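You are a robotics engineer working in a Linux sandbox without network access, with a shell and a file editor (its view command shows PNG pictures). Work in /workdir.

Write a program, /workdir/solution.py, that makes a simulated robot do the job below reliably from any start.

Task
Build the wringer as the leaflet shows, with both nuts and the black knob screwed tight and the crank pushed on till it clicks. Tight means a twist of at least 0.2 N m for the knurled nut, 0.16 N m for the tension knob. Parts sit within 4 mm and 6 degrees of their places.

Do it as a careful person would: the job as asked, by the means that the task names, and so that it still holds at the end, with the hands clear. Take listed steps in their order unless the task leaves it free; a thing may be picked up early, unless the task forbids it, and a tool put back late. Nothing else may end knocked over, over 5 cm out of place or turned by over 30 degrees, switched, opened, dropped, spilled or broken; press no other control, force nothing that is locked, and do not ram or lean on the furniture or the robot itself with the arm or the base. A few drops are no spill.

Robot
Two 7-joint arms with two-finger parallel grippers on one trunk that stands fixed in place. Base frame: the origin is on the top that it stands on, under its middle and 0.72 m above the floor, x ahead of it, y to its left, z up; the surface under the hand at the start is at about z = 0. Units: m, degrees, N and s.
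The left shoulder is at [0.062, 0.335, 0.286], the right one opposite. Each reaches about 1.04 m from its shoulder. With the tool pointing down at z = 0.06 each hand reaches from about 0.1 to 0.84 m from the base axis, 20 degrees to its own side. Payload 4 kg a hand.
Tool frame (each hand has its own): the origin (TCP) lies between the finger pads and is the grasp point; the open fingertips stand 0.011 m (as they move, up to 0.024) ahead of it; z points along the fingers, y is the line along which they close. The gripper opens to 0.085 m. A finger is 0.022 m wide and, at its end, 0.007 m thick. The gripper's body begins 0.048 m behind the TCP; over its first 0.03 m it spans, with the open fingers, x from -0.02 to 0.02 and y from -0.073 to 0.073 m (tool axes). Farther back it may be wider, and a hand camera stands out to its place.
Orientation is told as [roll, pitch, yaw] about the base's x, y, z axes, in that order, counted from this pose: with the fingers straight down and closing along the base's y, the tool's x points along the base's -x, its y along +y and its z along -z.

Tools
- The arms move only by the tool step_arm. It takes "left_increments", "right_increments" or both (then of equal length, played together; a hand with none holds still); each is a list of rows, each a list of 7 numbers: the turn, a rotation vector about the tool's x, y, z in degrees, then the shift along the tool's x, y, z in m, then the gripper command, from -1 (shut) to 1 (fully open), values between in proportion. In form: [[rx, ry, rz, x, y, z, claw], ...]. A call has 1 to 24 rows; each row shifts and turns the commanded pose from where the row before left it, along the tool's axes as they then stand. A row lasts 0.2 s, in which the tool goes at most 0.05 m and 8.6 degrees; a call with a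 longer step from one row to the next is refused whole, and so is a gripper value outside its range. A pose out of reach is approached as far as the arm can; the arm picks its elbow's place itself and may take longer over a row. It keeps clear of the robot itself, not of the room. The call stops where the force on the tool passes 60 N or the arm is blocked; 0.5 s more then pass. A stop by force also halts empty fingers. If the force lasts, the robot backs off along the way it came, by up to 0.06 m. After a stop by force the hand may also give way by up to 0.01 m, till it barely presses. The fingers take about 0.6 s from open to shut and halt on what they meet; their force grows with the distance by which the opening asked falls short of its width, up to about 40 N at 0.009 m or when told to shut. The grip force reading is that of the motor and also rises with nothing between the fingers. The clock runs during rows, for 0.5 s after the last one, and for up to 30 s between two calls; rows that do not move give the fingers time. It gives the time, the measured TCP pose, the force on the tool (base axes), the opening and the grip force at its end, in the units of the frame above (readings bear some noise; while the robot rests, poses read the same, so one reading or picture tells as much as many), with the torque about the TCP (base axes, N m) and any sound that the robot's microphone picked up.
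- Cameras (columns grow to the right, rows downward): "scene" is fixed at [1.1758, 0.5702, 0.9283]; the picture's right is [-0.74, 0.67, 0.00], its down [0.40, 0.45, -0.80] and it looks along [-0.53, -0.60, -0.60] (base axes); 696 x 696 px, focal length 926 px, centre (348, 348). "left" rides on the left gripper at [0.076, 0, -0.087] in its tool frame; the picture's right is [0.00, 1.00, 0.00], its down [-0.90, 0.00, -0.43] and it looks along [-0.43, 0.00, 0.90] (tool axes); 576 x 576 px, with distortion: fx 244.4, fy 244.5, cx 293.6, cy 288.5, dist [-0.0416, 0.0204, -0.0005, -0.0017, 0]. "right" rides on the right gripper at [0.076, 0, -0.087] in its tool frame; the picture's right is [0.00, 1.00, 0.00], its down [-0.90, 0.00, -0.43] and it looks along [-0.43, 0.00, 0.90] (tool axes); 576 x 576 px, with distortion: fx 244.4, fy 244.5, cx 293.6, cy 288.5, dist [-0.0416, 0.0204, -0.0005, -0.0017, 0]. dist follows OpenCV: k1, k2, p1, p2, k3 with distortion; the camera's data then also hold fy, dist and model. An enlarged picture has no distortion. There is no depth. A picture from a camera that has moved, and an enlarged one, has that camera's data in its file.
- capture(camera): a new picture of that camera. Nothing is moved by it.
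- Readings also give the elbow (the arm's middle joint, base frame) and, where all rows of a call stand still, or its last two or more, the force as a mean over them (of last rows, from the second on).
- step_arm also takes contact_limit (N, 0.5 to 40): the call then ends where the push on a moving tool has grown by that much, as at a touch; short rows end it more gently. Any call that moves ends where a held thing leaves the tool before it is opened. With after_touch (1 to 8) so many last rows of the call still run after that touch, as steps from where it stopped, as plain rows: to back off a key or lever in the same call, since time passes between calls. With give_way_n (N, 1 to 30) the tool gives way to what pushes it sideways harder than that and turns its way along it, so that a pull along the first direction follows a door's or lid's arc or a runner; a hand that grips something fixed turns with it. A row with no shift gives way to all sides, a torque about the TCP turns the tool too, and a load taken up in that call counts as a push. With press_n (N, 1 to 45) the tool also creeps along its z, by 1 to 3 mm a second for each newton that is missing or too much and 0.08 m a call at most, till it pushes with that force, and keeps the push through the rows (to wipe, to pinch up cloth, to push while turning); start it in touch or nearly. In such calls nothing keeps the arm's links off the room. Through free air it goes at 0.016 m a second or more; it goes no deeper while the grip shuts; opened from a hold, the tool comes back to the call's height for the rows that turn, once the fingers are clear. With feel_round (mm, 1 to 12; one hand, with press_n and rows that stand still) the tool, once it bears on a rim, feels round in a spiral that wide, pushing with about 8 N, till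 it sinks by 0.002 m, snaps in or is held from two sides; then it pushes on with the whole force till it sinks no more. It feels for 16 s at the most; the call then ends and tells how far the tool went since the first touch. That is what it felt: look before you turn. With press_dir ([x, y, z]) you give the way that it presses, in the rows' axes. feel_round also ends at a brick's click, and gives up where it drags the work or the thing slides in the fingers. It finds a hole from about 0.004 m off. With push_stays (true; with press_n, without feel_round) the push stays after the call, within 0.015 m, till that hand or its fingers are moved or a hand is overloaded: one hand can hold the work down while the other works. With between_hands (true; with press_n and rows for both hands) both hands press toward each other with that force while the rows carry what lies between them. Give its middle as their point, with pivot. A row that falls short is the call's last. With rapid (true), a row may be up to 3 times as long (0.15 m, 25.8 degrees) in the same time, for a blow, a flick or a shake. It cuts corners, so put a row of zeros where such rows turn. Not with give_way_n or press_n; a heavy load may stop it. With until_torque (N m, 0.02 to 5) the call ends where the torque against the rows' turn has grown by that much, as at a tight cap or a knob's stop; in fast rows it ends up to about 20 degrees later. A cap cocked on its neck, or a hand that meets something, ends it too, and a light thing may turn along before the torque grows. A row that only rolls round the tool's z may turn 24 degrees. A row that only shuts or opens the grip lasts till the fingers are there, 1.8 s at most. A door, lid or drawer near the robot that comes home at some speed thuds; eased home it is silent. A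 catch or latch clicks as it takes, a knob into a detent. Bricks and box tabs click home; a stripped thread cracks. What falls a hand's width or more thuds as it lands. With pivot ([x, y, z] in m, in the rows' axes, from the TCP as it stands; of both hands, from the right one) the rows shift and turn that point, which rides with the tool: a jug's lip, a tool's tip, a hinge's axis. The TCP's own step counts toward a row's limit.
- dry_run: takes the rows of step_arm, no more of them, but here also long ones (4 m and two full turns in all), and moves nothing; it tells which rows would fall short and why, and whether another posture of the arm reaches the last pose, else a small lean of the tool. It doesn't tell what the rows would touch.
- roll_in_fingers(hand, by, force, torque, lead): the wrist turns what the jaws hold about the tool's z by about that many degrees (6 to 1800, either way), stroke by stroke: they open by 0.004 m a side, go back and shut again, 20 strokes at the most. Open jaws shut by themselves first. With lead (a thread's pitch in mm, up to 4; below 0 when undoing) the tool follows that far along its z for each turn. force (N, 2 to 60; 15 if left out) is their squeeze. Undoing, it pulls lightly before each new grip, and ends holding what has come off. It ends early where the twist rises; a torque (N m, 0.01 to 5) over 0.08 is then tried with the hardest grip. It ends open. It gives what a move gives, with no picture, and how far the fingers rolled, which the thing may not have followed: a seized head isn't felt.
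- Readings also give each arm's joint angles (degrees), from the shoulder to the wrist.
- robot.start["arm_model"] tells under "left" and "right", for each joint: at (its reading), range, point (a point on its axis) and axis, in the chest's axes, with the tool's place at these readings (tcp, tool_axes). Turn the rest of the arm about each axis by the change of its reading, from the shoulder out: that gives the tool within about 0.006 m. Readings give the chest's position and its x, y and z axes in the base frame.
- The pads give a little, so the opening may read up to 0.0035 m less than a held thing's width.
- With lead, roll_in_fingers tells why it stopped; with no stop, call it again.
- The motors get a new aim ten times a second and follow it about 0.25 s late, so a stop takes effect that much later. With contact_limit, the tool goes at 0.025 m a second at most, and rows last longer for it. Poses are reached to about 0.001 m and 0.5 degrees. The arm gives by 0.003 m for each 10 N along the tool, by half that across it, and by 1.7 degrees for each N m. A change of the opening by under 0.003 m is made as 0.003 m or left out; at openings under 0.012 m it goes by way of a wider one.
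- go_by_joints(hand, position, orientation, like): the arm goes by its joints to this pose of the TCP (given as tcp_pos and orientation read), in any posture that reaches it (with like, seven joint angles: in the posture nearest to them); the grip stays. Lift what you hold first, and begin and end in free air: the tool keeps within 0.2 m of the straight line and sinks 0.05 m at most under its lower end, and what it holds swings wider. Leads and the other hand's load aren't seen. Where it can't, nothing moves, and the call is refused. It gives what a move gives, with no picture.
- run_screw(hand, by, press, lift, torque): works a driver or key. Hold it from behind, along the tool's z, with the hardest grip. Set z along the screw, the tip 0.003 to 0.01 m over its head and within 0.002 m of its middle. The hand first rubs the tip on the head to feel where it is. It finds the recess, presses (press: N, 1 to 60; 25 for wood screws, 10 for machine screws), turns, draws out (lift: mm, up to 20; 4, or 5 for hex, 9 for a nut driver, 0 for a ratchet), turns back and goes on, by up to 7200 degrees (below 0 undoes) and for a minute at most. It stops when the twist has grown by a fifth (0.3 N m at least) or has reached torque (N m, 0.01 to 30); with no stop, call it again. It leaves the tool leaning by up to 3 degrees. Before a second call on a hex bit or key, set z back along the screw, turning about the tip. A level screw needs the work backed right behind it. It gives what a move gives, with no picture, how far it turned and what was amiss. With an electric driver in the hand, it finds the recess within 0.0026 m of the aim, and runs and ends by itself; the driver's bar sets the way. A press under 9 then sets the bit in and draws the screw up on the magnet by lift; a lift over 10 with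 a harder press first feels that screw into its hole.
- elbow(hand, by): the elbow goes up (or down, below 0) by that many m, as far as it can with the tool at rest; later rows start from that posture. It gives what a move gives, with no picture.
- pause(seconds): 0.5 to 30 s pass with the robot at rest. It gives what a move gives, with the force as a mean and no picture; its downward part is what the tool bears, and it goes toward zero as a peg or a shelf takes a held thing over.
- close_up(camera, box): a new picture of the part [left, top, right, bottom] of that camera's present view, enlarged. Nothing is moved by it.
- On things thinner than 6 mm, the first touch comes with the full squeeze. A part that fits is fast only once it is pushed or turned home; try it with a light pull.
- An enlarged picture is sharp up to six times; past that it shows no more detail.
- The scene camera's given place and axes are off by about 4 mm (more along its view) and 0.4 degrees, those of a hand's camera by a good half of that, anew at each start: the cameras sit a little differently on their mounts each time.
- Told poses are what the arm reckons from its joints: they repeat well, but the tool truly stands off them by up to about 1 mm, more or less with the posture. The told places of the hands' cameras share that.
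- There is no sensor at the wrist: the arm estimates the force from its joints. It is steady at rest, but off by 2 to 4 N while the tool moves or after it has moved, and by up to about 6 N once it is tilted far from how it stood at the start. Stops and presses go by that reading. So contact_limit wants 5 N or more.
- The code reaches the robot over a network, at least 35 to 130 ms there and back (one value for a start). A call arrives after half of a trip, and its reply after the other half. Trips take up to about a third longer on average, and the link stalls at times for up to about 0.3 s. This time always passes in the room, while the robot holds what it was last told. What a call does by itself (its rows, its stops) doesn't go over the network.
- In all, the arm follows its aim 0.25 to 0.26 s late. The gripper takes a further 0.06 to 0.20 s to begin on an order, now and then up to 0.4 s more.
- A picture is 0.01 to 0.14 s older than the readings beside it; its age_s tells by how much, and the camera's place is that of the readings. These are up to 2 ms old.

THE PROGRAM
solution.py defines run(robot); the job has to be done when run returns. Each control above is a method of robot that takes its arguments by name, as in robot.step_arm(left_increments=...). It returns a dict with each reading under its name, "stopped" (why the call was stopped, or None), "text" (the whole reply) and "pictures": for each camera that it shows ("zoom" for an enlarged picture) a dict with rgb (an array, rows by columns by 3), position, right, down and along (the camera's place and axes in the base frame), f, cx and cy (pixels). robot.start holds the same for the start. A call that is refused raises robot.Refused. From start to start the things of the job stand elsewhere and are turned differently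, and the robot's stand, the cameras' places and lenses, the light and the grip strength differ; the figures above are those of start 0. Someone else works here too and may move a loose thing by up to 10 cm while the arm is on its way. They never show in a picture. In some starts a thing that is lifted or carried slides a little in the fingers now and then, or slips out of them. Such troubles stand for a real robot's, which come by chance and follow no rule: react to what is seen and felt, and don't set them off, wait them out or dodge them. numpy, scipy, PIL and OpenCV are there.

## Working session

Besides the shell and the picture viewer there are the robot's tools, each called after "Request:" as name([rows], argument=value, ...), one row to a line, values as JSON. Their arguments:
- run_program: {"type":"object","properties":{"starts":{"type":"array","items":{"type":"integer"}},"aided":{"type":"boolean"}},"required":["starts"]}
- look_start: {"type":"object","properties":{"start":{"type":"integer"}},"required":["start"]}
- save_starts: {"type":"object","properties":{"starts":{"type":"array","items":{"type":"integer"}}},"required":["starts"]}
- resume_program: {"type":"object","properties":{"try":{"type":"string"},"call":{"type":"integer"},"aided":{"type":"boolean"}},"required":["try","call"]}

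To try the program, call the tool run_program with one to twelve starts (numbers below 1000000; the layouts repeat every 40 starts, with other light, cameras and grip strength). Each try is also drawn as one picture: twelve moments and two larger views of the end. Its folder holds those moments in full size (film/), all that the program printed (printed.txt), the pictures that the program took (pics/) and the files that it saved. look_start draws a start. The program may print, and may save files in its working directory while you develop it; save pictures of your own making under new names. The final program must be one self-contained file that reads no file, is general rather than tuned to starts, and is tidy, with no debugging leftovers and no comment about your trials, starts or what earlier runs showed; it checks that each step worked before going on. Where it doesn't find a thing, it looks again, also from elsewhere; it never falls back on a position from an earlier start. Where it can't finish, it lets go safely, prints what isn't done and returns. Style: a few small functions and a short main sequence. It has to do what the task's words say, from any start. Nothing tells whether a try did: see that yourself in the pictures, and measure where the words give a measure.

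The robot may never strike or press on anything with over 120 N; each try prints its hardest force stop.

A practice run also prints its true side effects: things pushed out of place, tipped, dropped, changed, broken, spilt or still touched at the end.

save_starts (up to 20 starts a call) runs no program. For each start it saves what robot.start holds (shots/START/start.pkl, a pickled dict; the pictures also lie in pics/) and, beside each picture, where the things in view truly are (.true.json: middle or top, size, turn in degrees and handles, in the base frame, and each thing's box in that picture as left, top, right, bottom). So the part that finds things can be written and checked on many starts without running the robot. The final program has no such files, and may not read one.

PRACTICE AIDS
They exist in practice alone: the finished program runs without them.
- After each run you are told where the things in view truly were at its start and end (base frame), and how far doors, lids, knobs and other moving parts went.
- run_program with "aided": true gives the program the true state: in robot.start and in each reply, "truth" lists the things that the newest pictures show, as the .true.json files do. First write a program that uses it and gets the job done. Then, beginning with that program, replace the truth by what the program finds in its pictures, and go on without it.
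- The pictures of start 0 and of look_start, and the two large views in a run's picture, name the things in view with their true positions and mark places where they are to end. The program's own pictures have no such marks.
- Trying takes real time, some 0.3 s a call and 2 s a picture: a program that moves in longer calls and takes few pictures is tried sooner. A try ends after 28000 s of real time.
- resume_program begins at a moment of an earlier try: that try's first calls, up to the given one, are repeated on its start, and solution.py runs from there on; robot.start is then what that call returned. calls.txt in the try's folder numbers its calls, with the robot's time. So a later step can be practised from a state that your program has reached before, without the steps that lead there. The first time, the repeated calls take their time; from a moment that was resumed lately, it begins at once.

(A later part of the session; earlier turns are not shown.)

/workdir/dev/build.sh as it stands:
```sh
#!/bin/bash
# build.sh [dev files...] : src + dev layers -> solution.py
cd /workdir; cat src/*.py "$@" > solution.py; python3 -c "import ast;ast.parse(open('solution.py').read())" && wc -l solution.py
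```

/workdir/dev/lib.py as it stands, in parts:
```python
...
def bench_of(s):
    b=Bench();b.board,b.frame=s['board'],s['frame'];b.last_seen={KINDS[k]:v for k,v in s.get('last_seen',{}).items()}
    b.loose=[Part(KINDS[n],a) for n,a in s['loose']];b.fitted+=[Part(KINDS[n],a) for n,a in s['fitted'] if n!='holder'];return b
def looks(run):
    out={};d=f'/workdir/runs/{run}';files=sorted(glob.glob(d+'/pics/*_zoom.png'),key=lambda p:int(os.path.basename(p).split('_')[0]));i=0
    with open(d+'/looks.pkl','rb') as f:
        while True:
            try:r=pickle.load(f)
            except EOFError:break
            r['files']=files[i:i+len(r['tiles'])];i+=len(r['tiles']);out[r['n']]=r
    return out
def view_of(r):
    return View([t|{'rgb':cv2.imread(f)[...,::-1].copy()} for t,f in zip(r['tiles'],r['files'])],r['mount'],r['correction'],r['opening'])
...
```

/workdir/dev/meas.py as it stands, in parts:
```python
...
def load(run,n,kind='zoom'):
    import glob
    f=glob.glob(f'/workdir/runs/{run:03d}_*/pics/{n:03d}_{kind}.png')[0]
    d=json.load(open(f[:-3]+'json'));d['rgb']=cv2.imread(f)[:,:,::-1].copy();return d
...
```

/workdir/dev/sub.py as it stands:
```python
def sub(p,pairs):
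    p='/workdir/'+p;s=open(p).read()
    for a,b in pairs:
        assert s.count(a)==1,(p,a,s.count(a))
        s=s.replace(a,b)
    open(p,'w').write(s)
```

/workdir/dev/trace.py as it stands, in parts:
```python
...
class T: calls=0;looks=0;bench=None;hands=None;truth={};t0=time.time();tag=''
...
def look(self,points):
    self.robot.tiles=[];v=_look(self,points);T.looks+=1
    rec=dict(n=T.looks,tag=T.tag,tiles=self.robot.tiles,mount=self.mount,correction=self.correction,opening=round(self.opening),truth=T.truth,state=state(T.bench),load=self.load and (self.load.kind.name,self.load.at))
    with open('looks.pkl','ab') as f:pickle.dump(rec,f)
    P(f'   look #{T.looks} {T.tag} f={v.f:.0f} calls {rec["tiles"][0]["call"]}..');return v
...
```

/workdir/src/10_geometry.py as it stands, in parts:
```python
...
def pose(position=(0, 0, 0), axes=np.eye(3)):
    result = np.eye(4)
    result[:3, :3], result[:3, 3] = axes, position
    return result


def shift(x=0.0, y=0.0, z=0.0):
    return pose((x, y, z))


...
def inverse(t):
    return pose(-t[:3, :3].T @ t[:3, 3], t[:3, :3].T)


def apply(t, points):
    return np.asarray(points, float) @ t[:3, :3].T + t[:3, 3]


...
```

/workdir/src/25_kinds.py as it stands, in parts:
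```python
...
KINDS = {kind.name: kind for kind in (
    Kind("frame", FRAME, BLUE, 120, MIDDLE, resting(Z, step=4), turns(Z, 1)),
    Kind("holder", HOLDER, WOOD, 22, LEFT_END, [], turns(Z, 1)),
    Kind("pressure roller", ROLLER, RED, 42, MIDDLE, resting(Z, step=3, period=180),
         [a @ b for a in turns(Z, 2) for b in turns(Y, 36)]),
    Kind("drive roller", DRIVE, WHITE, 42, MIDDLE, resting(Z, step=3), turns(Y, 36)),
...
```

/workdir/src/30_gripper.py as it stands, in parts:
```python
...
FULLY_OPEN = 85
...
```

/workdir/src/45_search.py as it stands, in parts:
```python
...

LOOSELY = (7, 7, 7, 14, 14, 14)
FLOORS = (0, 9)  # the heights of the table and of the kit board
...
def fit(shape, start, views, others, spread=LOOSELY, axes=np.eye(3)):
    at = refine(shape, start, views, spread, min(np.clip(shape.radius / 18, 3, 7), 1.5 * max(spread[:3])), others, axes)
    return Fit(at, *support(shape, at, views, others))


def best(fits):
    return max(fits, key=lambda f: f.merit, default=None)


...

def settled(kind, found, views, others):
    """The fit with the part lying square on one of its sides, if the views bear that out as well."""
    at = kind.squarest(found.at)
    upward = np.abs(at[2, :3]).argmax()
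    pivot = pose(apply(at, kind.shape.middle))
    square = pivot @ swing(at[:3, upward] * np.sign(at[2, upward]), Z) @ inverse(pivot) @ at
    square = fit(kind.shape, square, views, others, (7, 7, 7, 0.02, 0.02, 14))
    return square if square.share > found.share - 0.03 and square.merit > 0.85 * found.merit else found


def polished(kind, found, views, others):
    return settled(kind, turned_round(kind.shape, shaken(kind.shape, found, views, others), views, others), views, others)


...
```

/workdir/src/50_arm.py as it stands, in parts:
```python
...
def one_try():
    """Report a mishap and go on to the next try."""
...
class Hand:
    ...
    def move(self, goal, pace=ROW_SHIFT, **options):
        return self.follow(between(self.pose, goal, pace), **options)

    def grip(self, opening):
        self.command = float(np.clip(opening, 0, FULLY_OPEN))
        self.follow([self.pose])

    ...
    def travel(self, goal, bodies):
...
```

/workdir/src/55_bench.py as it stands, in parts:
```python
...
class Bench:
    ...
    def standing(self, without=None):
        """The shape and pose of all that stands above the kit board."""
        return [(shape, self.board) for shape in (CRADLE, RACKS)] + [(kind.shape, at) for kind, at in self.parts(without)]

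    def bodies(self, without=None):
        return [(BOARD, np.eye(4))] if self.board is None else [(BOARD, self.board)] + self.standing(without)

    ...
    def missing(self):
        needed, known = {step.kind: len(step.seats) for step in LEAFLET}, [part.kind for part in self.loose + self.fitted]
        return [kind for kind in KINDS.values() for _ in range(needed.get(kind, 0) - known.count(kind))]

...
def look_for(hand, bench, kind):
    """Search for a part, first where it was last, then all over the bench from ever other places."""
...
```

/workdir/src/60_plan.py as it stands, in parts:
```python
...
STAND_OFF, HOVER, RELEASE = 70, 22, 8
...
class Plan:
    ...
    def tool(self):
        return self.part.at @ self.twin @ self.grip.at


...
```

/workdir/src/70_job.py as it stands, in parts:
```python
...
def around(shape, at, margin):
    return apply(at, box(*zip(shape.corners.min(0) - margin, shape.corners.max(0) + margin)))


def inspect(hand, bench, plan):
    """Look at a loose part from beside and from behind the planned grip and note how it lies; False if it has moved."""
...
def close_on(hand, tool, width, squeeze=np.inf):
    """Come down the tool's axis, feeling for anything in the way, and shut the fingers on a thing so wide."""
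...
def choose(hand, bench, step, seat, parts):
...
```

```bash
cd /workdir && sed -n 71,140p dev/trace.py; cat dev/full_main.py; cat dev/lib.py; cat dev/stress3.py
```

```text
def rel(t):return brief(inverse(T.bench.frame)@t)
traced('choose',lambda p,h,b,st,*a:f"{st.kind.name} cost {p.cost:.1f} seats {p.seats} w {p.grip.width} open {p.opening} lean {lean(p.tool):.0f}/{lean(b.frame@p.goal@p.grip.at):.0f} part {brief(p.part.at)} goal {brief(p.goal)}")
_fit=fit
def fit(*a,**k):
    T.fit=r=_fit(*a,**k);return r
_shaken=shaken
def shaken(shape,f,*a,**k):
    r=_shaken(shape,f,*a,**k)
    if T.tag in('inspect','sight','seen_near'):P(f'    shaken {f.share:.2f}->{r.share:.2f}/{r.amount:.0f}')
    return r
traced('inspect',lambda r,h,b,p:f"{brief(p.part.at)} {versus(p.part.kind,p.part.at)}")
traced('take',lambda r,h,b,p:f"held-vs-plan {brief(h.load.at@p.grip.at)}")
_sight=sight
def sight(h,b,*a):
    T.held0,T.frame0=h.load.at,b.frame;return _sight(h,b,*a)
traced('track_frame',lambda r,b,*a:f"{T.fit.share:.2f}/{T.fit.amount:.0f} {brief(b.frame)}")
traced('tip_offset',lambda r,*a:f"{T.fit.share:.2f}/{T.fit.amount:.0f} {r}")
traced('sight',lambda r,h,b,*a:f"held change (tool axes) {apply(h.load.at,h.load.kind.shape.middle)-apply(T.held0,h.load.kind.shape.middle)} {untwist(h.load.at@inverse(T.held0))[3:]} seated {brief(r)} {versus(h.load.kind,h.pose@h.load.at)}")
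traced('slide_in',lambda r,h,seated,*a:f"SHORT {r:.1f} off {(h.pose-seated)[:3,3]}")
traced('seen_near',lambda r,h,b,k,seats,*a:f"{k.name} {r[0].share:.2f}/{r[0].amount:.0f} OFF {r[1]:.1f} vs seat {brief(inverse(b.frame@seats[0])@r[0].at)} {versus(k,r[0].at)}")
_sa=step_aside
def step_aside(h,b):
    p=h.pose;_sa(h,b);P('  ASIDE',h.load.kind.name,(h.pose-p)[:3,3])
traced('seen_stuck',lambda r,h,b,st,*a:showfit(st.kind,r))
for n in('put_aside','look_for','screw_down','push_crank','is_seated','deliver','take_stock','stow_knob'):traced(n)
_fit_part=fit_part
def fit_part(hand,bench,step,seat,**k):
    n='stow' if step is STOW else len(bench.fitted)-1;P(f'== STEP {n} {step.kind.name} call {T.calls} wall {time.time()-T.t0:.0f} cpu {time.process_time():.0f}')
    pickle.dump(dict(bench=state(bench),calls=T.calls,hands={k:{a:b for a,b in vars(h).items() if a not in('robot','reply')} for k,h in T.hands.items()}),open(f'state{n}.pkl','wb'))
    _fit_part(hand,bench,step,seat,**k)
_hand=Hand.__init__
def hand_init(self,robot,name):
    T.hands=T.hands or {};T.hands[name]=self
    if RESUME:vars(self).update(SAVED['hands'][name]);self.robot,self.reply=robot,robot.start
    else:_hand(self,robot,name)
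Hand.__init__=hand_init
RESUME=None
_run=run
def run(robot):
    global SAVED,make_room,take_stock,assemble
    if RESUME:
        SAVED=pickle.load(open(f'/workdir/runs/{RESUME[0]}/state{RESUME[1]}.pkl','rb'));T.calls=SAVED['calls'];_assemble=assemble
        def make_room(*a):pass
        def take_stock(h,b):
            s=SAVED['bench'];b.board,b.frame=s['board'],s['frame'];b.loose=[Part(KINDS[n],a) for n,a in s['loose']];b.fitted=[Part(KINDS[n],a) for n,a in s['fitted']]
        def assemble(l,r,b,todo):
            del todo[:RESUME[1]];del todo[RESUME[2]:];_assemble(l,r,b,todo)
    _run(Spy(robot));P(f'END wall {time.time()-T.t0:.0f} cpu {time.process_time():.0f}')
import glob,pickle,os,time,sys,re
for f in sorted(glob.glob('/workdir/src/*.py')):exec(compile(open(f).read(),f,'exec'))
np.set_printoptions(precision=1,suppress=True,linewidth=200)
cv2.setNumThreads(1)
_d=open('/workdir/dev/data.py').read();exec(_d[_d.index('def draw'):])
_d=open('/workdir/dev/trace.py').read();exec(_d[_d.index('NAMES='):_d.index("traced('find'")]);exec(_d[_d.index('def brief'):_d.index('def state')])
class T:truth=[]
def bench_of(s):
    b=Bench();b.board,b.frame=s['board'],s['frame'];b.last_seen={KINDS[k]:v for k,v in s.get('last_seen',{}).items()}
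    b.loose=[Part(KINDS[n],a) for n,a in s['loose']];b.fitted+=[Part(KINDS[n],a) for n,a in s['fitted'] if n!='holder'];return b
def looks(run):
    out={};d=f'/workdir/runs/{run}';files=sorted(glob.glob(d+'/pics/*_zoom.png'),key=lambda p:int(os.path.basename(p).split('_')[0]));i=0
    with open(d+'/looks.pkl','rb') as f:
        while True:
            try:r=pickle.load(f)
            except EOFError:break
            r['files']=files[i:i+len(r['tiles'])];i+=len(r['tiles']);out[r['n']]=r
    return out
def view_of(r):
    return View([t|{'rgb':cv2.imread(f)[...,::-1].copy()} for t,f in zip(r['tiles'],r['files'])],r['mount'],r['correction'],r['opening'])
RIGHT=Hand.__new__(Hand);RIGHT.side=-1;RIGHT.barred=[]
def obstacles(b,w):return b.obstacles(w)

# ================================================================ DEV STRESS 3: let parts go beside their seats
import zlib
RNG=np.random.default_rng(zlib.crc32(os.getcwd().encode()))
class S: off=False;step=None
_fp2=fit_part
def fit_part(hand,bench,step,seat,**k):
    S.step=step;S.off=step is not STOW and RNG.random()<{'bar':.3,'bridge':0,'feed board':0,'drip pan':.3,'pressure roller':.2,'drive roller':.2,'crank':0,'knob':.4,'block':.35,'nut':.3,'fork':.45,'buffer':.35}.get(step.kind.name,.15)
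    _fp2(hand,bench,step,seat,**k)
_si2=slide_in
def slide_in(hand,seated,way,entry):
    if not(S.off and entry):return _si2(hand,seated,way,entry)
    S.off=False;long=hand.load.kind.is_long
    d=T.bench.frame[:3,:3]@np.array([RNG.uniform(-3,3),RNG.choice((-1,1))*(RNG.uniform(5,18) if long else RNG.uniform(2.5,5)),0])
    seated=pose(d)@seated
    if hand.move(pose(-way*(entry+6))@seated,8,contact_limit=TOUCH):hand.move(seated,3,contact_limit=TOUCH)
    P('  DEV OFF SEAT',d,'short',(seated-hand.pose)[:3,3]@way);return 0
```

```bash
cd /workdir && cat > dev/collect_long.py <<'EOF'

# ================================================================ DEV: pictures of long parts gripped on and off their planned spot
import zlib
RNG=np.random.default_rng(zlib.crc32(os.getcwd().encode()))
def assemble(left,hand,bench,todo):
    recs=[]
    for step,seat in todo:
        if not step.kind.is_long:continue
        with one_try():
            if step.kind in bench.missing():
                hand.command=FULLY_OPEN;look_for(hand,bench,step.kind)
            plan=choose(hand,bench,step,seat,[p for p in bench.loose if p.kind is step.kind])
            for off in (0,RNG.choice((-1,1))*RNG.uniform(18,85)):
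                hand.command=min(plan.opening+15,FULLY_OPEN)
                if not inspect(hand,bench,plan):
                    plan=choose(hand,bench,step,seat,[plan.part]);inspect(hand,bench,plan)
                plan=choose(hand,bench,step,seat,[plan.part])
                d=pose(-off*plan.part.at[:3,1]);tool=d@plan.tool
                hand.command=plan.opening;hand.travel(tool@shift(z=-STAND_OFF),bench.bodies())
                close_on(hand,tool,plan.grip.width)
                T.tag='held';hand.look(around(step.kind.shape,d@plan.part.at,60));T.tag=''
                recs.append(dict(n=T.looks,kind=step.kind.name,expected=d@plan.part.at,off=off,tool=tool))
                pickle.dump(recs,open('long.pkl','wb'))
                hand.grip(plan.opening);hand.move(hand.pose@shift(z=-50),15)
EOF
dev/build.sh dev/trace.py dev/collect_long.py dev/full_main.py; grep -n "STAND_OFF" src/60_plan.py | head -2
```

```text
1858 solution.py
4:STAND_OFF, HOVER, RELEASE = 70, 22, 8
63:        coming = [(tool @ shift(z=-back), opening) for back in (0, 15, 40, STAND_OFF)]
```

Request:
run_program(starts=[80000,80007,80012,80014,80021,80026,80029,80034,80035,80038], aided=true)

```text
start 80000: the program ran to its end; ended at 328 s after 287 calls; force stops 0; side effects: none; picture: runs/045_start80000/film.png
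truly, at the start (base frame, m): drip pan middle [0.379, 0.106, 0.02], turned -2.0 degrees; drive roller middle [0.491, -0.321, 0.03], turned 180.0 degrees; pressure roller middle [0.564, -0.33, 0.03], turned 180.0 degrees; bearing fork middle [0.4, -0.115, 0.039], turned 90.0 degrees; pressure block middle [0.48, -0.12, 0.032], turned 90.0 degrees; rubber buffer middle [0.578, -0.148, 0.017], turned 39.0 degrees; bearing fork middle [0.341, -0.119, 0.039], turned -105.0 degrees; pressure block middle [0.353, -0.065, 0.032], turned 17.0 degrees; rubber buffer middle [0.542, -0.078, 0.017], turned -110.0 degrees; pressure bar middle [0.435, -0.545, 0.021], turned 180.0 degrees; bridge plate middle [0.468, -0.776, 0.015], turned -177.0 degrees; feed board middle [0.435, -0.623, 0.021], turned 180.0 degrees; knurled nut middle [0.541, 0.113, 0.013], turned -2.0 degrees; knurled nut middle [0.607, -0.069, 0.009], turned 33.0 degrees; tension knob middle [0.53, 0.032, 0.027], turned 97.0 degrees; crank middle [0.311, -0.044, 0.049], turned -180.0 degrees
truly, at the end (base frame, m): drip pan middle [0.379, 0.106, 0.02], turned -2.0 degrees; drive roller middle [0.49, -0.321, 0.03], turned -180.0 degrees; pressure roller middle [0.564, -0.33, 0.03], turned -180.0 degrees; bearing fork middle [0.4, -0.115, 0.039], turned 90.0 degrees; pressure block middle [0.48, -0.12, 0.032], turned 90.0 degrees; rubber buffer middle [0.578, -0.148, 0.017], turned 39.0 degrees; bearing fork middle [0.341, -0.119, 0.039], turned -105.0 degrees; pressure block middle [0.353, -0.065, 0.032], turned 17.0 degrees; rubber buffer middle [0.542, -0.078, 0.017], turned -110.0 degrees; pressure bar middle [0.435, -0.545, 0.021], turned -180.0 degrees; bridge plate middle [0.468, -0.778, 0.013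], turned -178.0 degrees; feed board middle [0.434, -0.624, 0.021], turned -180.0 degrees; knurled nut middle [0.541, 0.113, 0.013], turned -2.0 degrees; knurled nut middle [0.607, -0.069, 0.009], turned 33.0 degrees; tension knob middle [0.533, 0.028, 0.027], turned 10.0 degrees; crank middle [0.311, -0.044, 0.049], turned -180.0 degrees

start 80007: the program ran to its end; ended at 357 s after 288 calls; force stops 0; side effects: none; picture: runs/045_start80007/film.png
truly, at the start (base frame, m): drip pan middle [0.385, 0.055, 0.021], turned 180.0 degrees; drive roller middle [0.491, -0.321, 0.03], turned 180.0 degrees; pressure roller middle [0.564, -0.33, 0.03], turned 180.0 degrees; bearing fork middle [0.341, -0.13, 0.039], turned 96.0 degrees; pressure block middle [0.502, -0.116, 0.032], turned -147.0 degrees; rubber buffer middle [0.56, -0.152, 0.017], turned 104.0 degrees; bearing fork middle [0.407, -0.131, 0.039], turned 178.0 degrees; pressure block middle [0.372, -0.07, 0.032], turned 14.0 degrees; rubber buffer middle [0.605, -0.086, 0.013], turned 96.0 degrees; pressure bar middle [0.435, -0.545, 0.021], turned 180.0 degrees; bridge plate middle [0.435, -0.715, 0.024], turned 180.0 degrees; feed board middle [0.435, -0.623, 0.021], turned 180.0 degrees; knurled nut middle [0.572, 0.044, 0.017], turned -87.0 degrees; knurled nut middle [0.582, 0.112, 0.009], turned 72.0 degrees; tension knob middle [0.503, -0.005, 0.036], turned 90.0 degrees; crank middle [0.311, -0.044, 0.049], turned -180.0 degrees
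truly, at the end (base frame, m): drip pan middle [0.385, 0.056, 0.021], turned -180.0 degrees; drive roller middle [0.491, -0.321, 0.03], turned 180.0 degrees; pressure roller middle [0.563, -0.33, 0.03], turned 180.0 degrees; bearing fork middle [0.341, -0.13, 0.039], turned 96.0 degrees; pressure block middle [0.502, -0.116, 0.032], turned -147.0 degrees; rubber buffer middle [0.56, -0.152, 0.017], turned 104.0 degrees; bearing fork middle [0.407, -0.131, 0.039], turned 178.0 degrees; pressure block middle [0.372, -0.07, 0.032], turned 14.0 degrees; rubber buffer middle [0.605, -0.085, 0.012], turned 96.0 degrees; pressure bar middle [0.435, -0.544, 0.021], turned -180.0 degrees; bridge plate middle [0.435, -0.714, 0.024], turned -180.0 degrees; feed board middle [0.435, -0.622, 0.021], turned 180.0 degrees; knurled nut middle [0.572, 0.044, 0.017], turned -87.0 degrees; knurled nut middle [0.582, 0.112, 0.009], turned 72.0 degrees; tension knob middle [0.503, -0.005, 0.036], turned 90.0 degrees; crank middle [0.311, -0.044, 0.049], turned -180.0 degrees

start 80012: the program ran to its end; ended at 332 s after 287 calls; force stops 0; side effects: none; picture: runs/045_start80012/film.png
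truly, at the start (base frame, m): drip pan middle [0.435, 0.005, 0.021], turned 180.0 degrees; drive roller middle [0.541, -0.371, 0.03], turned 180.0 degrees; pressure roller middle [0.614, -0.38, 0.03], turned 180.0 degrees; bearing fork middle [0.627, -0.13, 0.039], turned -57.0 degrees; pressure block middle [0.517, -0.157, 0.032], turned -75.0 degrees; rubber buffer middle [0.436, -0.136, 0.017], turned 95.0 degrees; bearing fork middle [0.382, -0.178, 0.039], turned 151.0 degrees; pressure block middle [0.53, -0.115, 0.032], turned 90.0 degrees; rubber buffer middle [0.662, -0.186, 0.01], turned -91.0 degrees; pressure bar middle [0.485, -0.595, 0.021], turned 180.0 degrees; bridge plate middle [0.478, -0.821, 0.019], turned -164.0 degrees; feed board middle [0.485, -0.673, 0.021], turned 180.0 degrees; knurled nut middle [0.575, 0.06, 0.009], turned -76.0 degrees; knurled nut middle [0.653, -0.008, 0.012], turned -47.0 degrees; tension knob middle [0.553, -0.055, 0.036], turned 90.0 degrees; crank middle [0.361, -0.094, 0.049], turned -180.0 degrees
truly, at the end (base frame, m): drip pan middle [0.435, 0.005, 0.021], turned -180.0 degrees; drive roller middle [0.541, -0.371, 0.03], turned 180.0 degrees; pressure roller middle [0.612, -0.38, 0.03], turned 0.0 degrees; bearing fork middle [0.627, -0.13, 0.039], turned -57.0 degrees; pressure block middle [0.517, -0.157, 0.032], turned -75.0 degrees; rubber buffer middle [0.436, -0.136, 0.017], turned 95.0 degrees; bearing fork middle [0.382, -0.178, 0.039], turned 151.0 degrees; pressure block middle [0.53, -0.115, 0.032], turned 90.0 degrees; rubber buffer middle [0.662, -0.186, 0.01], turned -91.0 degrees; pressure bar middle [0.485, -0.595, 0.021], turned 180.0 degrees; bridge plate middle [0.478, -0.822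, 0.018], turned -163.0 degrees; feed board middle [0.485, -0.673, 0.021], turned 180.0 degrees; knurled nut middle [0.575, 0.06, 0.009], turned -76.0 degrees; knurled nut middle [0.653, -0.008, 0.012], turned -46.0 degrees; tension knob middle [0.553, -0.055, 0.036], turned 90.0 degrees; crank middle [0.361, -0.094, 0.049], turned -180.0 degrees

start 80014: the program ran to its end; ended at 342 s after 284 calls; force stops 0; side effects: none; picture: runs/045_start80014/film.png
truly, at the start (base frame, m): drip pan middle [0.386, 0.065, 0.019], turned -5.0 degrees; drive roller middle [0.541, -0.371, 0.03], turned 180.0 degrees; pressure roller middle [0.614, -0.38, 0.03], turned 180.0 degrees; bearing fork middle [0.441, -0.184, 0.039], turned -134.0 degrees; pressure block middle [0.394, -0.172, 0.032], turned -177.0 degrees; rubber buffer middle [0.63, -0.205, 0.017], turned -27.0 degrees; bearing fork middle [0.462, -0.097, 0.039], turned -128.0 degrees; pressure block middle [0.543, -0.109, 0.032], turned 35.0 degrees; rubber buffer middle [0.61, -0.12, 0.017], turned 90.0 degrees; pressure bar middle [0.485, -0.595, 0.021], turned 180.0 degrees; bridge plate middle [0.542, -0.827, 0.017], turned -31.0 degrees; feed board middle [0.485, -0.673, 0.021], turned 180.0 degrees; knurled nut middle [0.327, -0.199, 0.017], turned -70.0 degrees; knurled nut middle [0.633, -0.058, 0.017], turned 47.0 degrees; tension knob middle [0.576, 0.037, 0.027], turned 78.0 degrees; crank middle [0.361, -0.094, 0.049], turned -180.0 degrees
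truly, at the end (base frame, m): drip pan middle [0.386, 0.065, 0.019], turned -5.0 degrees; drive roller middle [0.539, -0.37, 0.03], turned 0.0 degrees; pressure roller middle [0.614, -0.381, 0.03], turned 180.0 degrees; bearing fork middle [0.441, -0.184, 0.039], turned -134.0 degrees; pressure block middle [0.394, -0.172, 0.032], turned -177.0 degrees; rubber buffer middle [0.63, -0.205, 0.017], turned -27.0 degrees; bearing fork middle [0.462, -0.097, 0.039], turned -128.0 degrees; pressure block middle [0.543, -0.109, 0.032], turned 35.0 degrees; rubber buffer middle [0.61, -0.12, 0.017], turned 90.0 degrees; pressure bar middle [0.485, -0.595, 0.021], turned 180.0 degrees; bridge plate middle [0.543, -0.827, 0.017], turned -31.0 degrees; feed board middle [0.486, -0.672, 0.021], turned -180.0 degrees; knurled nut middle [0.327, -0.199, 0.017], turned -70.0 degrees; knurled nut middle [0.633, -0.058, 0.017], turned 47.0 degrees; tension knob middle [0.572, 0.032, 0.027], turned 166.0 degrees; crank middle [0.361, -0.094, 0.049], turned -180.0 degrees

start 80021: the program ran to its end; ended at 360 s after 288 calls; force stops 0; side effects: none; picture: runs/045_start80021/film.png
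truly, at the start (base frame, m): drip pan middle [0.42, 0.047, 0.021], turned -36.0 degrees; drive roller middle [0.541, -0.371, 0.03], turned 180.0 degrees; pressure roller middle [0.614, -0.38, 0.03], turned 180.0 degrees; bearing fork middle [0.38, -0.184, 0.039], turned 22.0 degrees; pressure block middle [0.53, -0.17, 0.032], turned 90.0 degrees; rubber buffer middle [0.47, -0.187, 0.017], turned -53.0 degrees; bearing fork middle [0.409, -0.124, 0.039], turned -149.0 degrees; pressure block middle [0.53, -0.115, 0.032], turned 90.0 degrees; rubber buffer middle [0.602, -0.21, 0.017], turned -91.0 degrees; pressure bar middle [0.485, -0.595, 0.021], turned -180.0 degrees; bridge plate middle [0.53, -0.824, 0.021], turned 40.0 degrees; feed board middle [0.485, -0.673, 0.021], turned -180.0 degrees; knurled nut middle [0.551, 0.036, 0.017], turned 43.0 degrees; knurled nut middle [0.655, -0.013, 0.011], turned 0.0 degrees; tension knob middle [0.553, -0.055, 0.036], turned 90.0 degrees; crank middle [0.361, -0.094, 0.049], turned -180.0 degrees
truly, at the end (base frame, m): drip pan middle [0.42, 0.047, 0.021], turned -35.0 degrees; drive roller middle [0.541, -0.371, 0.03], turned -180.0 degrees; pressure roller middle [0.614, -0.38, 0.03], turned 180.0 degrees; bearing fork middle [0.38, -0.184, 0.039], turned 22.0 degrees; pressure block middle [0.53, -0.17, 0.032], turned 90.0 degrees; rubber buffer middle [0.47, -0.187, 0.017], turned -53.0 degrees; bearing fork middle [0.409, -0.124, 0.039], turned -149.0 degrees; pressure block middle [0.53, -0.115, 0.032], turned 90.0 degrees; rubber buffer middle [0.602, -0.21, 0.017], turned -91.0 degrees; pressure bar middle [0.484, -0.596, 0.021], turned -180.0 degrees; bridge plate middle [0.53, -0.824, 0.021],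 turned 39.0 degrees; feed board middle [0.485, -0.673, 0.021], turned -180.0 degrees; knurled nut middle [0.551, 0.036, 0.017], turned 43.0 degrees; knurled nut middle [0.655, -0.013, 0.011], turned 0.0 degrees; tension knob middle [0.553, -0.055, 0.036], turned 90.0 degrees; crank middle [0.361, -0.094, 0.049], turned -180.0 degrees

start 80026: the program ran to its end; ended at 343 s after 287 calls; force stops 0; side effects: none; picture: runs/045_start80026/film.png
truly, at the start (base frame, m): drip pan middle [0.247, 0.056, 0.02], turned -5.0 degrees; drive roller middle [0.441, -0.371, 0.03], turned 180.0 degrees; pressure roller middle [0.514, -0.38, 0.03], turned 180.0 degrees; bearing fork middle [0.499, -0.096, 0.039], turned -7.0 degrees; pressure block middle [0.444, -0.134, 0.032], turned 178.0 degrees; rubber buffer middle [0.563, -0.138, 0.01], turned -91.0 degrees; bearing fork middle [0.323, -0.119, 0.039], turned 58.0 degrees; pressure block middle [0.388, -0.105, 0.032], turned -63.0 degrees; rubber buffer middle [0.537, -0.195, 0.017], turned 148.0 degrees; pressure bar middle [0.385, -0.595, 0.021], turned 180.0 degrees; bridge plate middle [0.385, -0.765, 0.024], turned 180.0 degrees; feed board middle [0.385, -0.673, 0.021], turned 180.0 degrees; knurled nut middle [0.326, -0.053, 0.017], turned 91.0 degrees; knurled nut middle [0.538, -0.069, 0.017], turned -180.0 degrees; tension knob middle [0.401, 0.009, 0.026], turned 45.0 degrees; crank middle [0.261, -0.094, 0.049], turned -180.0 degrees
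truly, at the end (base frame, m): drip pan middle [0.247, 0.057, 0.02], turned -5.0 degrees; drive roller middle [0.441, -0.372, 0.03], turned 180.0 degrees; pressure roller middle [0.514, -0.38, 0.03], turned 180.0 degrees; bearing fork middle [0.499, -0.096, 0.039], turned -7.0 degrees; pressure block middle [0.444, -0.134, 0.032], turned 178.0 degrees; rubber buffer middle [0.563, -0.138, 0.01], turned -91.0 degrees; bearing fork middle [0.323, -0.119, 0.039], turned 58.0 degrees; pressure block middle [0.388, -0.105, 0.032], turned -63.0 degrees; rubber buffer middle [0.537, -0.195, 0.017], turned 148.0 degrees; pressure bar middle [0.384, -0.595, 0.021], turned -180.0 degrees; bridge plate middle [0.385, -0.765, 0.024], turned 180.0 degrees; feed board middle [0.385, -0.675, 0.021], turned 180.0 degrees; knurled nut middle [0.326, -0.053, 0.017], turned 91.0 degrees; knurled nut middle [0.538, -0.069, 0.017], turned -180.0 degrees; tension knob middle [0.399, 0.003, 0.027], turned -43.0 degrees; crank middle [0.261, -0.094, 0.049], turned -180.0 degrees

start 80029: the program ran to its end; ended at 356 s after 291 calls; force stops 0; side effects: none; picture: runs/045_start80029/film.png
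truly, at the start (base frame, m): drip pan middle [0.316, 0.113, 0.02], turned 79.0 degrees; drive roller middle [0.391, -0.321, 0.03], turned 180.0 degrees; pressure roller middle [0.464, -0.33, 0.03], turned 180.0 degrees; bearing fork middle [0.297, -0.134, 0.039], turned -114.0 degrees; pressure block middle [0.533, -0.137, 0.011], turned -27.0 degrees; rubber buffer middle [0.303, -0.078, 0.017], turned -95.0 degrees; bearing fork middle [0.386, -0.117, 0.039], turned -83.0 degrees; pressure block middle [0.38, -0.065, 0.032], turned 90.0 degrees; rubber buffer middle [0.466, -0.051, 0.017], turned -79.0 degrees; pressure bar middle [0.335, -0.545, 0.021], turned -180.0 degrees; bridge plate middle [0.335, -0.715, 0.024], turned -180.0 degrees; feed board middle [0.335, -0.623, 0.021], turned -180.0 degrees; knurled nut middle [0.438, 0.032, 0.017], turned 53.0 degrees; knurled nut middle [0.438, 0.097, 0.017], turned -14.0 degrees; tension knob middle [0.515, 0.099, 0.018], turned -60.0 degrees; crank middle [0.211, -0.044, 0.049], turned -180.0 degrees
truly, at the end (base frame, m): drip pan middle [0.315, 0.114, 0.02], turned 79.0 degrees; drive roller middle [0.391, -0.321, 0.03], turned 180.0 degrees; pressure roller middle [0.462, -0.331, 0.03], turned 0.0 degrees; bearing fork middle [0.297, -0.134, 0.039], turned -114.0 degrees; pressure block middle [0.533, -0.137, 0.011], turned -27.0 degrees; rubber buffer middle [0.303, -0.078, 0.017], turned -95.0 degrees; bearing fork middle [0.386, -0.117, 0.039], turned -83.0 degrees; pressure block middle [0.38, -0.065, 0.032], turned 90.0 degrees; rubber buffer middle [0.466, -0.051, 0.017], turned -79.0 degrees; pressure bar middle [0.335, -0.545, 0.021], turned -180.0 degrees; bridge plate middle [0.335, -0.715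, 0.024], turned 180.0 degrees; feed board middle [0.335, -0.623, 0.021], turned -180.0 degrees; knurled nut middle [0.438, 0.032, 0.017], turned 53.0 degrees; knurled nut middle [0.438, 0.097, 0.017], turned -14.0 degrees; tension knob middle [0.515, 0.099, 0.018], turned -60.0 degrees; crank middle [0.211, -0.044, 0.049], turned -180.0 degrees

start 80034: the program ran to its end; ended at 328 s after 285 calls; force stops 0; side effects: none; picture: runs/045_start80034/film.png
truly, at the start (base frame, m): drip pan middle [0.24, 0.118, 0.021], turned 6.0 degrees; drive roller middle [0.441, -0.271, 0.03], turned 180.0 degrees; pressure roller middle [0.514, -0.28, 0.03], turned 180.0 degrees; bearing fork middle [0.389, -0.08, 0.039], turned 125.0 degrees; pressure block middle [0.587, -0.011, 0.011], turned 0.0 degrees; rubber buffer middle [0.51, -0.056, 0.017], turned 91.0 degrees; bearing fork middle [0.31, -0.004, 0.039], turned -55.0 degrees; pressure block middle [0.43, -0.015, 0.032], turned 90.0 degrees; rubber buffer middle [0.479, -0.016, 0.017], turned 12.0 degrees; pressure bar middle [0.385, -0.495, 0.021], turned 180.0 degrees; bridge plate middle [0.354, -0.719, 0.017], turned 2.0 degrees; feed board middle [0.385, -0.573, 0.021], turned 180.0 degrees; knurled nut middle [0.426, 0.09, 0.017], turned -37.0 degrees; knurled nut middle [0.555, 0.105, 0.011], turned 100.0 degrees; tension knob middle [0.499, 0.23, 0.018], turned -100.0 degrees; crank middle [0.261, 0.006, 0.049], turned -180.0 degrees
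truly, at the end (base frame, m): drip pan middle [0.24, 0.118, 0.021], turned 6.0 degrees; drive roller middle [0.44, -0.271, 0.03], turned -180.0 degrees; pressure roller middle [0.514, -0.28, 0.03], turned 180.0 degrees; bearing fork middle [0.389, -0.08, 0.039], turned 125.0 degrees; pressure block middle [0.587, -0.011, 0.011], turned 0.0 degrees; rubber buffer middle [0.51, -0.056, 0.017], turned 91.0 degrees; bearing fork middle [0.31, -0.004, 0.039], turned -55.0 degrees; pressure block middle [0.43, -0.015, 0.032], turned 90.0 degrees; rubber buffer middle [0.479, -0.016, 0.017], turned 12.0 degrees; pressure bar middle [0.385, -0.495, 0.021], turned -180.0 degrees; bridge plate middle [0.355, -0.719, 0.017], turned 2.0 degrees; feed board middle [0.385, -0.573, 0.021], turned 180.0 degrees; knurled nut middle [0.426, 0.09, 0.017], turned -37.0 degrees; knurled nut middle [0.555, 0.105, 0.011], turned 100.0 degrees; tension knob middle [0.499, 0.23, 0.018], turned -100.0 degrees; crank middle [0.261, 0.006, 0.049], turned -180.0 degrees

start 80035: the program ran to its end; ended at 331 s after 287 calls; force stops 0; side effects: none; picture: runs/045_start80035/film.png
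truly, at the start (base frame, m): drip pan middle [0.388, 0.21, 0.02], turned 147.0 degrees; drive roller middle [0.541, -0.221, 0.03], turned 180.0 degrees; pressure roller middle [0.614, -0.23, 0.03], turned 180.0 degrees; bearing fork middle [0.411, -0.011, 0.039], turned -23.0 degrees; pressure block middle [0.549, -0.025, 0.032], turned 36.0 degrees; rubber buffer middle [0.638, -0.019, 0.017], turned -147.0 degrees; bearing fork middle [0.45, 0.045, 0.039], turned 90.0 degrees; pressure block middle [0.53, 0.035, 0.032], turned 90.0 degrees; rubber buffer middle [0.596, 0.044, 0.017], turned -44.0 degrees; pressure bar middle [0.485, -0.445, 0.021], turned 180.0 degrees; bridge plate middle [0.485, -0.615, 0.024], turned 180.0 degrees; feed board middle [0.485, -0.523, 0.021], turned 180.0 degrees; knurled nut middle [0.62, 0.1, 0.017], turned 127.0 degrees; knurled nut middle [0.66, 0.179, 0.013], turned -87.0 degrees; tension knob middle [0.553, 0.095, 0.036], turned 90.0 degrees; crank middle [0.361, 0.056, 0.049], turned -180.0 degrees
truly, at the end (base frame, m): drip pan middle [0.387, 0.209, 0.02], turned 146.0 degrees; drive roller middle [0.539, -0.221, 0.03], turned 0.0 degrees; pressure roller middle [0.613, -0.23, 0.03], turned -180.0 degrees; bearing fork middle [0.411, -0.011, 0.039], turned -23.0 degrees; pressure block middle [0.549, -0.025, 0.032], turned 36.0 degrees; rubber buffer middle [0.638, -0.019, 0.017], turned -147.0 degrees; bearing fork middle [0.45, 0.045, 0.039], turned 90.0 degrees; pressure block middle [0.53, 0.035, 0.032], turned 90.0 degrees; rubber buffer middle [0.596, 0.044, 0.017], turned -44.0 degrees; pressure bar middle [0.485, -0.445, 0.021], turned 180.0 degrees; bridge plate middle [0.485, -0.615, 0.024], turned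 180.0 degrees; feed board middle [0.485, -0.522, 0.021], turned -180.0 degrees; knurled nut middle [0.62, 0.1, 0.017], turned 127.0 degrees; knurled nut middle [0.66, 0.179, 0.013], turned -87.0 degrees; tension knob middle [0.553, 0.095, 0.036], turned 90.0 degrees; crank middle [0.361, 0.056, 0.049], turned -180.0 degrees

start 80038: the program ran to its end; ended at 331 s after 285 calls; force stops 0; side effects: none; picture: runs/045_start80038/film.png
truly, at the start (base frame, m): drip pan middle [0.435, 0.005, 0.021], turned 180.0 degrees; drive roller middle [0.541, -0.371, 0.03], turned 180.0 degrees; pressure roller middle [0.614, -0.38, 0.03], turned 180.0 degrees; bearing fork middle [0.395, -0.176, 0.039], turned -59.0 degrees; pressure block middle [0.607, -0.126, 0.032], turned -165.0 degrees; rubber buffer middle [0.598, -0.205, 0.017], turned 164.0 degrees; bearing fork middle [0.439, -0.124, 0.039], turned 64.0 degrees; pressure block middle [0.5, -0.107, 0.032], turned -39.0 degrees; rubber buffer middle [0.654, -0.166, 0.012], turned 59.0 degrees; pressure bar middle [0.485, -0.595, 0.021], turned 180.0 degrees; bridge plate middle [0.471, -0.81, 0.02], turned 154.0 degrees; feed board middle [0.485, -0.673, 0.021], turned 180.0 degrees; knurled nut middle [0.657, 0.013, 0.009], turned 70.0 degrees; knurled nut middle [0.596, 0.038, 0.017], turned -91.0 degrees; tension knob middle [0.553, -0.055, 0.036], turned 90.0 degrees; crank middle [0.361, -0.094, 0.049], turned -180.0 degrees
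truly, at the end (base frame, m): drip pan middle [0.435, 0.004, 0.021], turned -180.0 degrees; drive roller middle [0.541, -0.371, 0.03], turned -180.0 degrees; pressure roller middle [0.614, -0.38, 0.03], turned 180.0 degrees; bearing fork middle [0.395, -0.176, 0.039], turned -59.0 degrees; pressure block middle [0.607, -0.126, 0.032], turned -165.0 degrees; rubber buffer middle [0.598, -0.205, 0.017], turned 164.0 degrees; bearing fork middle [0.439, -0.124, 0.039], turned 64.0 degrees; pressure block middle [0.5, -0.107, 0.032], turned -39.0 degrees; rubber buffer middle [0.654, -0.166, 0.012], turned 59.0 degrees; pressure bar middle [0.485, -0.595, 0.021], turned -180.0 degrees; bridge plate middle [0.471, -0.81, 0.02], turned 154.0 degrees; feed board middle [0.486, -0.674, 0.021], turned -180.0 degrees; knurled nut middle [0.657, 0.013, 0.009], turned 70.0 degrees; knurled nut middle [0.596, 0.038, 0.017], turned -91.0 degrees; tension knob middle [0.553, -0.055, 0.036], turned 90.0 degrees; crank middle [0.361, -0.094, 0.049], turned -180.0 degrees
```

```bash
cd /workdir && cp dev/solution_v039.py solution.py
```

```text
(no output)
```

```bash
cd /workdir; cat > dev/t_long.py <<'EOF'
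exec(open('/workdir/dev/lib.py').read())
out=[]
runs=sorted(glob.glob('/workdir/runs/045_*'))[int(sys.argv[1])::2]
for d in runs:
    run=os.path.basename(d);L=looks(run)
    for rec in pickle.load(open(d+'/long.pkl','rb')):
        r=L[rec['n']];v=view_of(r);b=bench_of(r['state']);kind=KINDS[rec['kind']]
        part=next(p for p in b.loose if p.kind is kind);others=b.standing(part)
        t=time.process_time()
        fars=np.arange(-105,106,7)
        fits=[fit(kind.shape,rec['expected']@shift(y=f),[v],others,(3,4,3,3,3,3),rec['expected'][:3,:3]) for f in fars]
        ys=[(inverse(rec['expected'])@f.at)[1,3] for f in fits]
        out.append((run[-5:],rec['kind'],rec['off'],[(y,f.share,f.amount) for y,f in zip(ys,fits)],time.process_time()-t))
pickle.dump(out,open(f'/workdir/dev/long{sys.argv[1]}.pkl','wb'))
EOF
(OMP_NUM_THREADS=1 python3 dev/t_long.py 0 & OMP_NUM_THREADS=1 python3 dev/t_long.py 1; wait); cat > dev/t_long2.py <<'EOF'
import pickle,numpy as np
R=sum((pickle.load(open(f'/workdir/dev/long{i}.pkl','rb')) for i in (0,1)),[])
print('time',np.mean([r[4] for r in R]))
for kind in dict.fromkeys(r[1] for r in R):
  for moved in (0,1):
    s=''
    for run,k,off,f,t in R:
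        if k!=kind or (off!=0)!=moved:continue
        f=np.array(f);m=(f[:,1]-.35)*np.sqrt(f[:,2]);c=len(f)//2
        far=np.abs(f[:,0])>10;j=np.flatnonzero(far)[m[far].argmax()]
        s+=f' [{off:.0f}: {f[c,1]:.2f} {m[c]:.1f} | {f[j,0]:.0f} {m[j]:.1f}]'
    print(kind,s)
EOF
python3 dev/t_long2.py
```

```text
time 1.2128285711333333
drip pan  [0: 0.82 2.0 | -21 1.3] [0: 0.89 2.4 | -21 1.7] [0: 0.92 2.5 | 21 1.8] [0: 0.92 2.5 | -42 1.8] [0: 0.90 2.4 | 35 1.6] [0: 0.87 2.3 | 21 1.7] [0: 0.79 1.9 | -21 1.2] [0: 0.84 2.1 | 21 1.7] [0: 0.87 2.3 | -12 1.6] [0: 0.89 2.3 | -28 1.5]
drip pan  [24: 0.42 0.3 | 24 1.4] [-18: 0.70 1.6 | -21 2.0] [-81: 0.48 0.6 | -82 2.4] [-40: 0.64 1.2 | -35 2.1] [47: 0.61 1.1 | 49 2.3] [76: 0.39 0.2 | 77 2.0] [-75: 0.30 -0.2 | -74 1.7] [-58: 0.37 0.1 | -58 1.8] [-40: 0.46 0.5 | -39 2.3] [42: 0.47 0.5 | 42 2.4]
drive roller  [0: 0.73 1.7 | -21 1.7] [0: 0.64 1.3 | -27 1.6] [0: 0.72 1.7 | -35 1.7] [0: 0.64 1.3 | 21 1.3] [0: 0.75 1.8 | 28 1.7] [0: 0.73 1.8 | -21 1.6] [0: 0.70 1.6 | -28 1.6] [0: 0.64 1.3 | -34 1.6] [0: 0.77 1.9 | 28 1.6] [0: 0.75 1.9 | -28 1.4]
drive roller  [-67: 0.58 1.0 | -66 2.3] [-33: 0.62 1.2 | -34 2.0] [30: 0.47 0.6 | 29 1.9] [-35: 0.42 0.3 | -35 1.8] [-58: 0.37 0.1 | -58 2.0] [-37: 0.63 1.2 | -37 2.1] [33: 0.48 0.6 | 32 1.9] [18: 0.54 0.9 | 18 1.7] [41: 0.60 1.1 | 42 2.2] [46: 0.35 0.0 | 47 1.7]
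pressure roller  [0: 0.69 1.5 | -21 1.5] [0: 0.70 1.6 | 21 1.5] [0: 0.70 1.6 | 35 1.5] [0: 0.74 1.7 | 21 1.5] [0: 0.73 1.7 | 28 1.5] [0: 0.69 1.6 | 27 1.5] [0: 0.71 1.6 | -28 1.6] [0: 0.72 1.7 | 28 1.5] [0: 0.76 1.9 | -32 1.5] [0: 0.74 1.8 | -28 1.5]
pressure roller  [-66: 0.57 0.9 | -66 2.1] [47: 0.40 0.2 | 48 2.0] [-72: 0.44 0.4 | -73 2.1] [-50: 0.38 0.1 | -50 1.7] [-83: 0.29 -0.3 | -83 1.8] [-33: 0.63 1.2 | -33 1.9] [-71: 0.38 0.1 | -71 1.9] [-68: 0.49 0.6 | -68 2.1] [-37: 0.38 0.1 | -36 2.3] [-64: 0.31 -0.2 | -64 1.6]
bar  [0: 0.78 1.8 | -42 2.1] [0: 0.81 2.0 | -49 2.1] [0: 0.81 1.9 | -21 2.0] [0: 0.79 1.9 | -56 2.0] [0: 0.84 2.1 | -42 2.0] [0: 0.85 2.1 | 42 2.1] [0: 0.82 2.0 | -42 2.1] [0: 0.81 2.0 | -56 2.0] [0: 0.85 2.1 | -28 1.9] [0: 0.83 2.1 | -42 1.9]
bar  [70: 0.50 0.6 | 71 2.0] [61: 0.54 0.8 | 61 2.0] [-54: 0.66 1.3 | -28 2.0] [-57: 0.67 1.4 | -21 2.1] [-81: 0.47 0.5 | -82 2.2] [28: 0.67 1.4 | 35 2.1] [-40: 0.56 0.9 | -39 2.2] [-78: 0.66 1.3 | -75 2.3] [63: 0.56 0.9 | 63 1.9] [-77: 0.50 0.7 | -78 2.1]
bridge  [0: 0.79 1.9 | -21 1.5] [0: 0.77 1.9 | -42 1.5] [0: 0.82 2.0 | 63 1.5] [0: 0.78 1.9 | 70 1.5] [0: 0.78 1.9 | 49 1.5] [0: 0.78 1.9 | -49 1.5] [0: 0.82 2.2 | -42 1.5] [0: 0.77 1.9 | 70 1.5] [0: 0.79 2.2 | 12 1.6] [0: 0.78 2.0 | 22 1.6]
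bridge  [19: 0.57 1.0 | 19 2.0] [-77: 0.60 1.1 | -77 2.0] [-38: 0.51 0.7 | -38 1.2] [-31: 0.51 0.7 | -32 1.9] [-71: 0.35 -0.0 | -70 2.2] [33: 0.60 1.1 | 34 2.0] [-76: 0.53 0.9 | -77 2.3] [-25: 0.46 0.5 | -26 1.9] [73: 0.50 0.7 | 72 2.0] [28: 0.44 0.4 | 28 1.7]
feed board  [0: 0.89 2.0 | -42 2.0] [0: 0.89 2.0 | 21 2.0] [0: 0.89 2.0 | -28 2.0] [0: 0.88 2.0 | 49 2.0] [0: 0.90 2.1 | -21 2.0] [0: 0.90 2.1 | -28 2.1] [0: 0.90 2.1 | 28 2.1] [0: 0.88 2.0 | -14 2.0] [0: 0.91 2.2 | 21 2.1] [0: 0.89 2.1 | 14 2.0]
feed board  [71: 0.88 2.0 | 71 2.2] [62: 0.87 2.0 | 63 2.2] [80: 0.81 1.7 | 79 2.0] [70: 0.87 1.9 | 69 2.2] [-84: 0.50 0.6 | -84 2.1] [55: 0.88 2.0 | 55 2.1] [75: 0.62 1.0 | 73 1.8] [81: 0.74 1.5 | 80 2.2] [-61: 0.68 1.3 | -59 1.9] [-74: 0.72 1.5 | -74 2.1]
```

```bash
cd /workdir && grep -n "SURE, \|LIKELY, \|SURE =\|LIKELY =" src/*.py | head -3; grep -n -A8 "def forget" src/55_bench.py; cat > /tmp/edit.py <<'EOF'
exec(open('/workdir/dev/sub.py').read())
sub('/workdir/src/45_search.py',[('''def settled(kind, found, views, others):''','''def slid_along(shape, found, views, others):
    """A long part's sides fit anywhere along its length: the place there that is clearly best, else the fit as it is."""
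    starts = [found.at @ shift(y=far) for far in range(-105, 106, 7)]
    other = best(fit(shape, start, views, others, LENGTHWISE, start[:3, :3]) for start in starts)
    return other if other.merit > found.merit + 0.5 else found


def settled(kind, found, views, others):'''),
('LOOSELY = (7, 7, 7, 14, 14, 14)','LOOSELY, LENGTHWISE = (7, 7, 7, 14, 14, 14), (3, 4, 3, 3, 3, 3)')])
EOF
python3 /tmp/edit.py; cat > dev/t_long3.py <<'EOF'
exec(open('/workdir/dev/lib.py').read())
rng=np.random.default_rng(int(sys.argv[1]))
for d in sorted(glob.glob('/workdir/runs/045_*'))[int(sys.argv[1])::2]:
    run=os.path.basename(d);L=looks(run)
    for rec in pickle.load(open(d+'/long.pkl','rb')):
        if rec['off']:continue
        vs=[view_of(L[rec['n']-k]) for k in (2,1)];b=bench_of(L[rec['n']]['state']);kind=KINDS[rec['kind']]
        part=next(p for p in b.loose if p.kind is kind);others=b.standing(part);s=''
        for off in (0,-rng.uniform(20,100),rng.uniform(20,100)):
            f=polished(kind,fit(kind.shape,part.at@shift(y=off),vs,others),vs,others);g=slid_along(kind.shape,f,vs,others)
            e=lambda x:np.linalg.norm(apply(x.at,kind.shape.middle)-apply(part.at,kind.shape.middle))
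            s+=f' [{off:.0f}: {f.share:.2f} e{e(f):.0f} -> e{e(g):.0f}]'
        print(kind.name[:8],s)
EOF
(OMP_NUM_THREADS=1 python3 dev/t_long3.py 0 & OMP_NUM_THREADS=1 python3 dev/t_long3.py 1; wait) | sort
```

```text
src/55_bench.py:7:SURE, LIKELY = 0.6, 0.45
src/55_bench.py:106:            note_parts(bench, [kind] * bench.missing().count(kind), views, spot, reach + 20, LIKELY, weight)
42:    def forget(self, part):
43-        self.loose.remove(part)
44-        self.last_seen[part.kind] = apply(part.at, part.kind.shape.middle)
45-
46-    def search(self, kind, views, spot, reach, without=None):
47-        """Find a part that lies round a spot: at the spot's height if that is up on the frame, else on any floor."""
48-        explained = [(other.shape, at) for other, at in self.parts(without) if other.colour == kind.colour]
49-        floors = (spot[2] - 9, spot[2]) if spot[2] > 60 else (*FLOORS, PLATE_TOP) if kind in self.last_seen else FLOORS
50-        return find(kind, views, spot, reach, self.board, self.standing(without), explained, floors)Traceback (most recent call last):
  File "/tmp/edit.py", line 2, in <module>
    sub('/workdir/src/45_search.py',[('''def settled(kind, found, views, others):''','''def slid_along(shape, found, views, others):
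    ~~~^^^^^^^^^^^^^^^^^^^^^^^^^^^^^^^^^^^^^^^^^^^^^^^^^^^^^^^^^^^^^^^^^^^^^^^^^^^^^^^^^^^^^^^^^^^^^^^^^^^^^^^^^^^^^^^^^^^^^^^^^^^^^
        """A long part's sides fit anywhere along its length: the place there that is clearly best, else the fit as it is."""
        ^^^^^^^^^^^^^^^^^^^^^^^^^^^^^^^^^^^^^^^^^^^^^^^^^^^^^^^^^^^^^^^^^^^^^^^^^^^^^^^^^^^^^^^^^^^^^^^^^^^^^^^^^^^^^^^^^^^^^
    ...<5 lines>...
    def settled(kind, found, views, others):'''),
    ^^^^^^^^^^^^^^^^^^^^^^^^^^^^^^^^^^^^^^^^^^^^^
    ('LOOSELY = (7, 7, 7, 14, 14, 14)','LOOSELY, LENGTHWISE = (7, 7, 7, 14, 14, 14), (3, 4, 3, 3, 3, 3)')])
    ^^^^^^^^^^^^^^^^^^^^^^^^^^^^^^^^^^^^^^^^^^^^^^^^^^^^^^^^^^^^^^^^^^^^^^^^^^^^^^^^^^^^^^^^^^^^^^^^^^^^^^^
  File "<string>", line 2, in sub
FileNotFoundError: [Errno 2] No such file or directory: '/workdir//workdir/src/45_search.py'
Traceback (most recent call last):
  File "/workdir/dev/t_long3.py", line 10, in <module>
    f=polished(kind,fit(kind.shape,part.at@shift(y=off),vs,others),vs,others);g=slid_along(kind.shape,f,vs,others)
                                                                                ^^^^^^^^^^
NameError: name 'slid_along' is not defined
Traceback (most recent call last):
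  File "/workdir/dev/t_long3.py", line 10, in <module>
    f=polished(kind,fit(kind.shape,part.at@shift(y=off),vs,others),vs,others);g=slid_along(kind.shape,f,vs,others)
                                                                                ^^^^^^^^^^
NameError: name 'slid_along' is not defined
```

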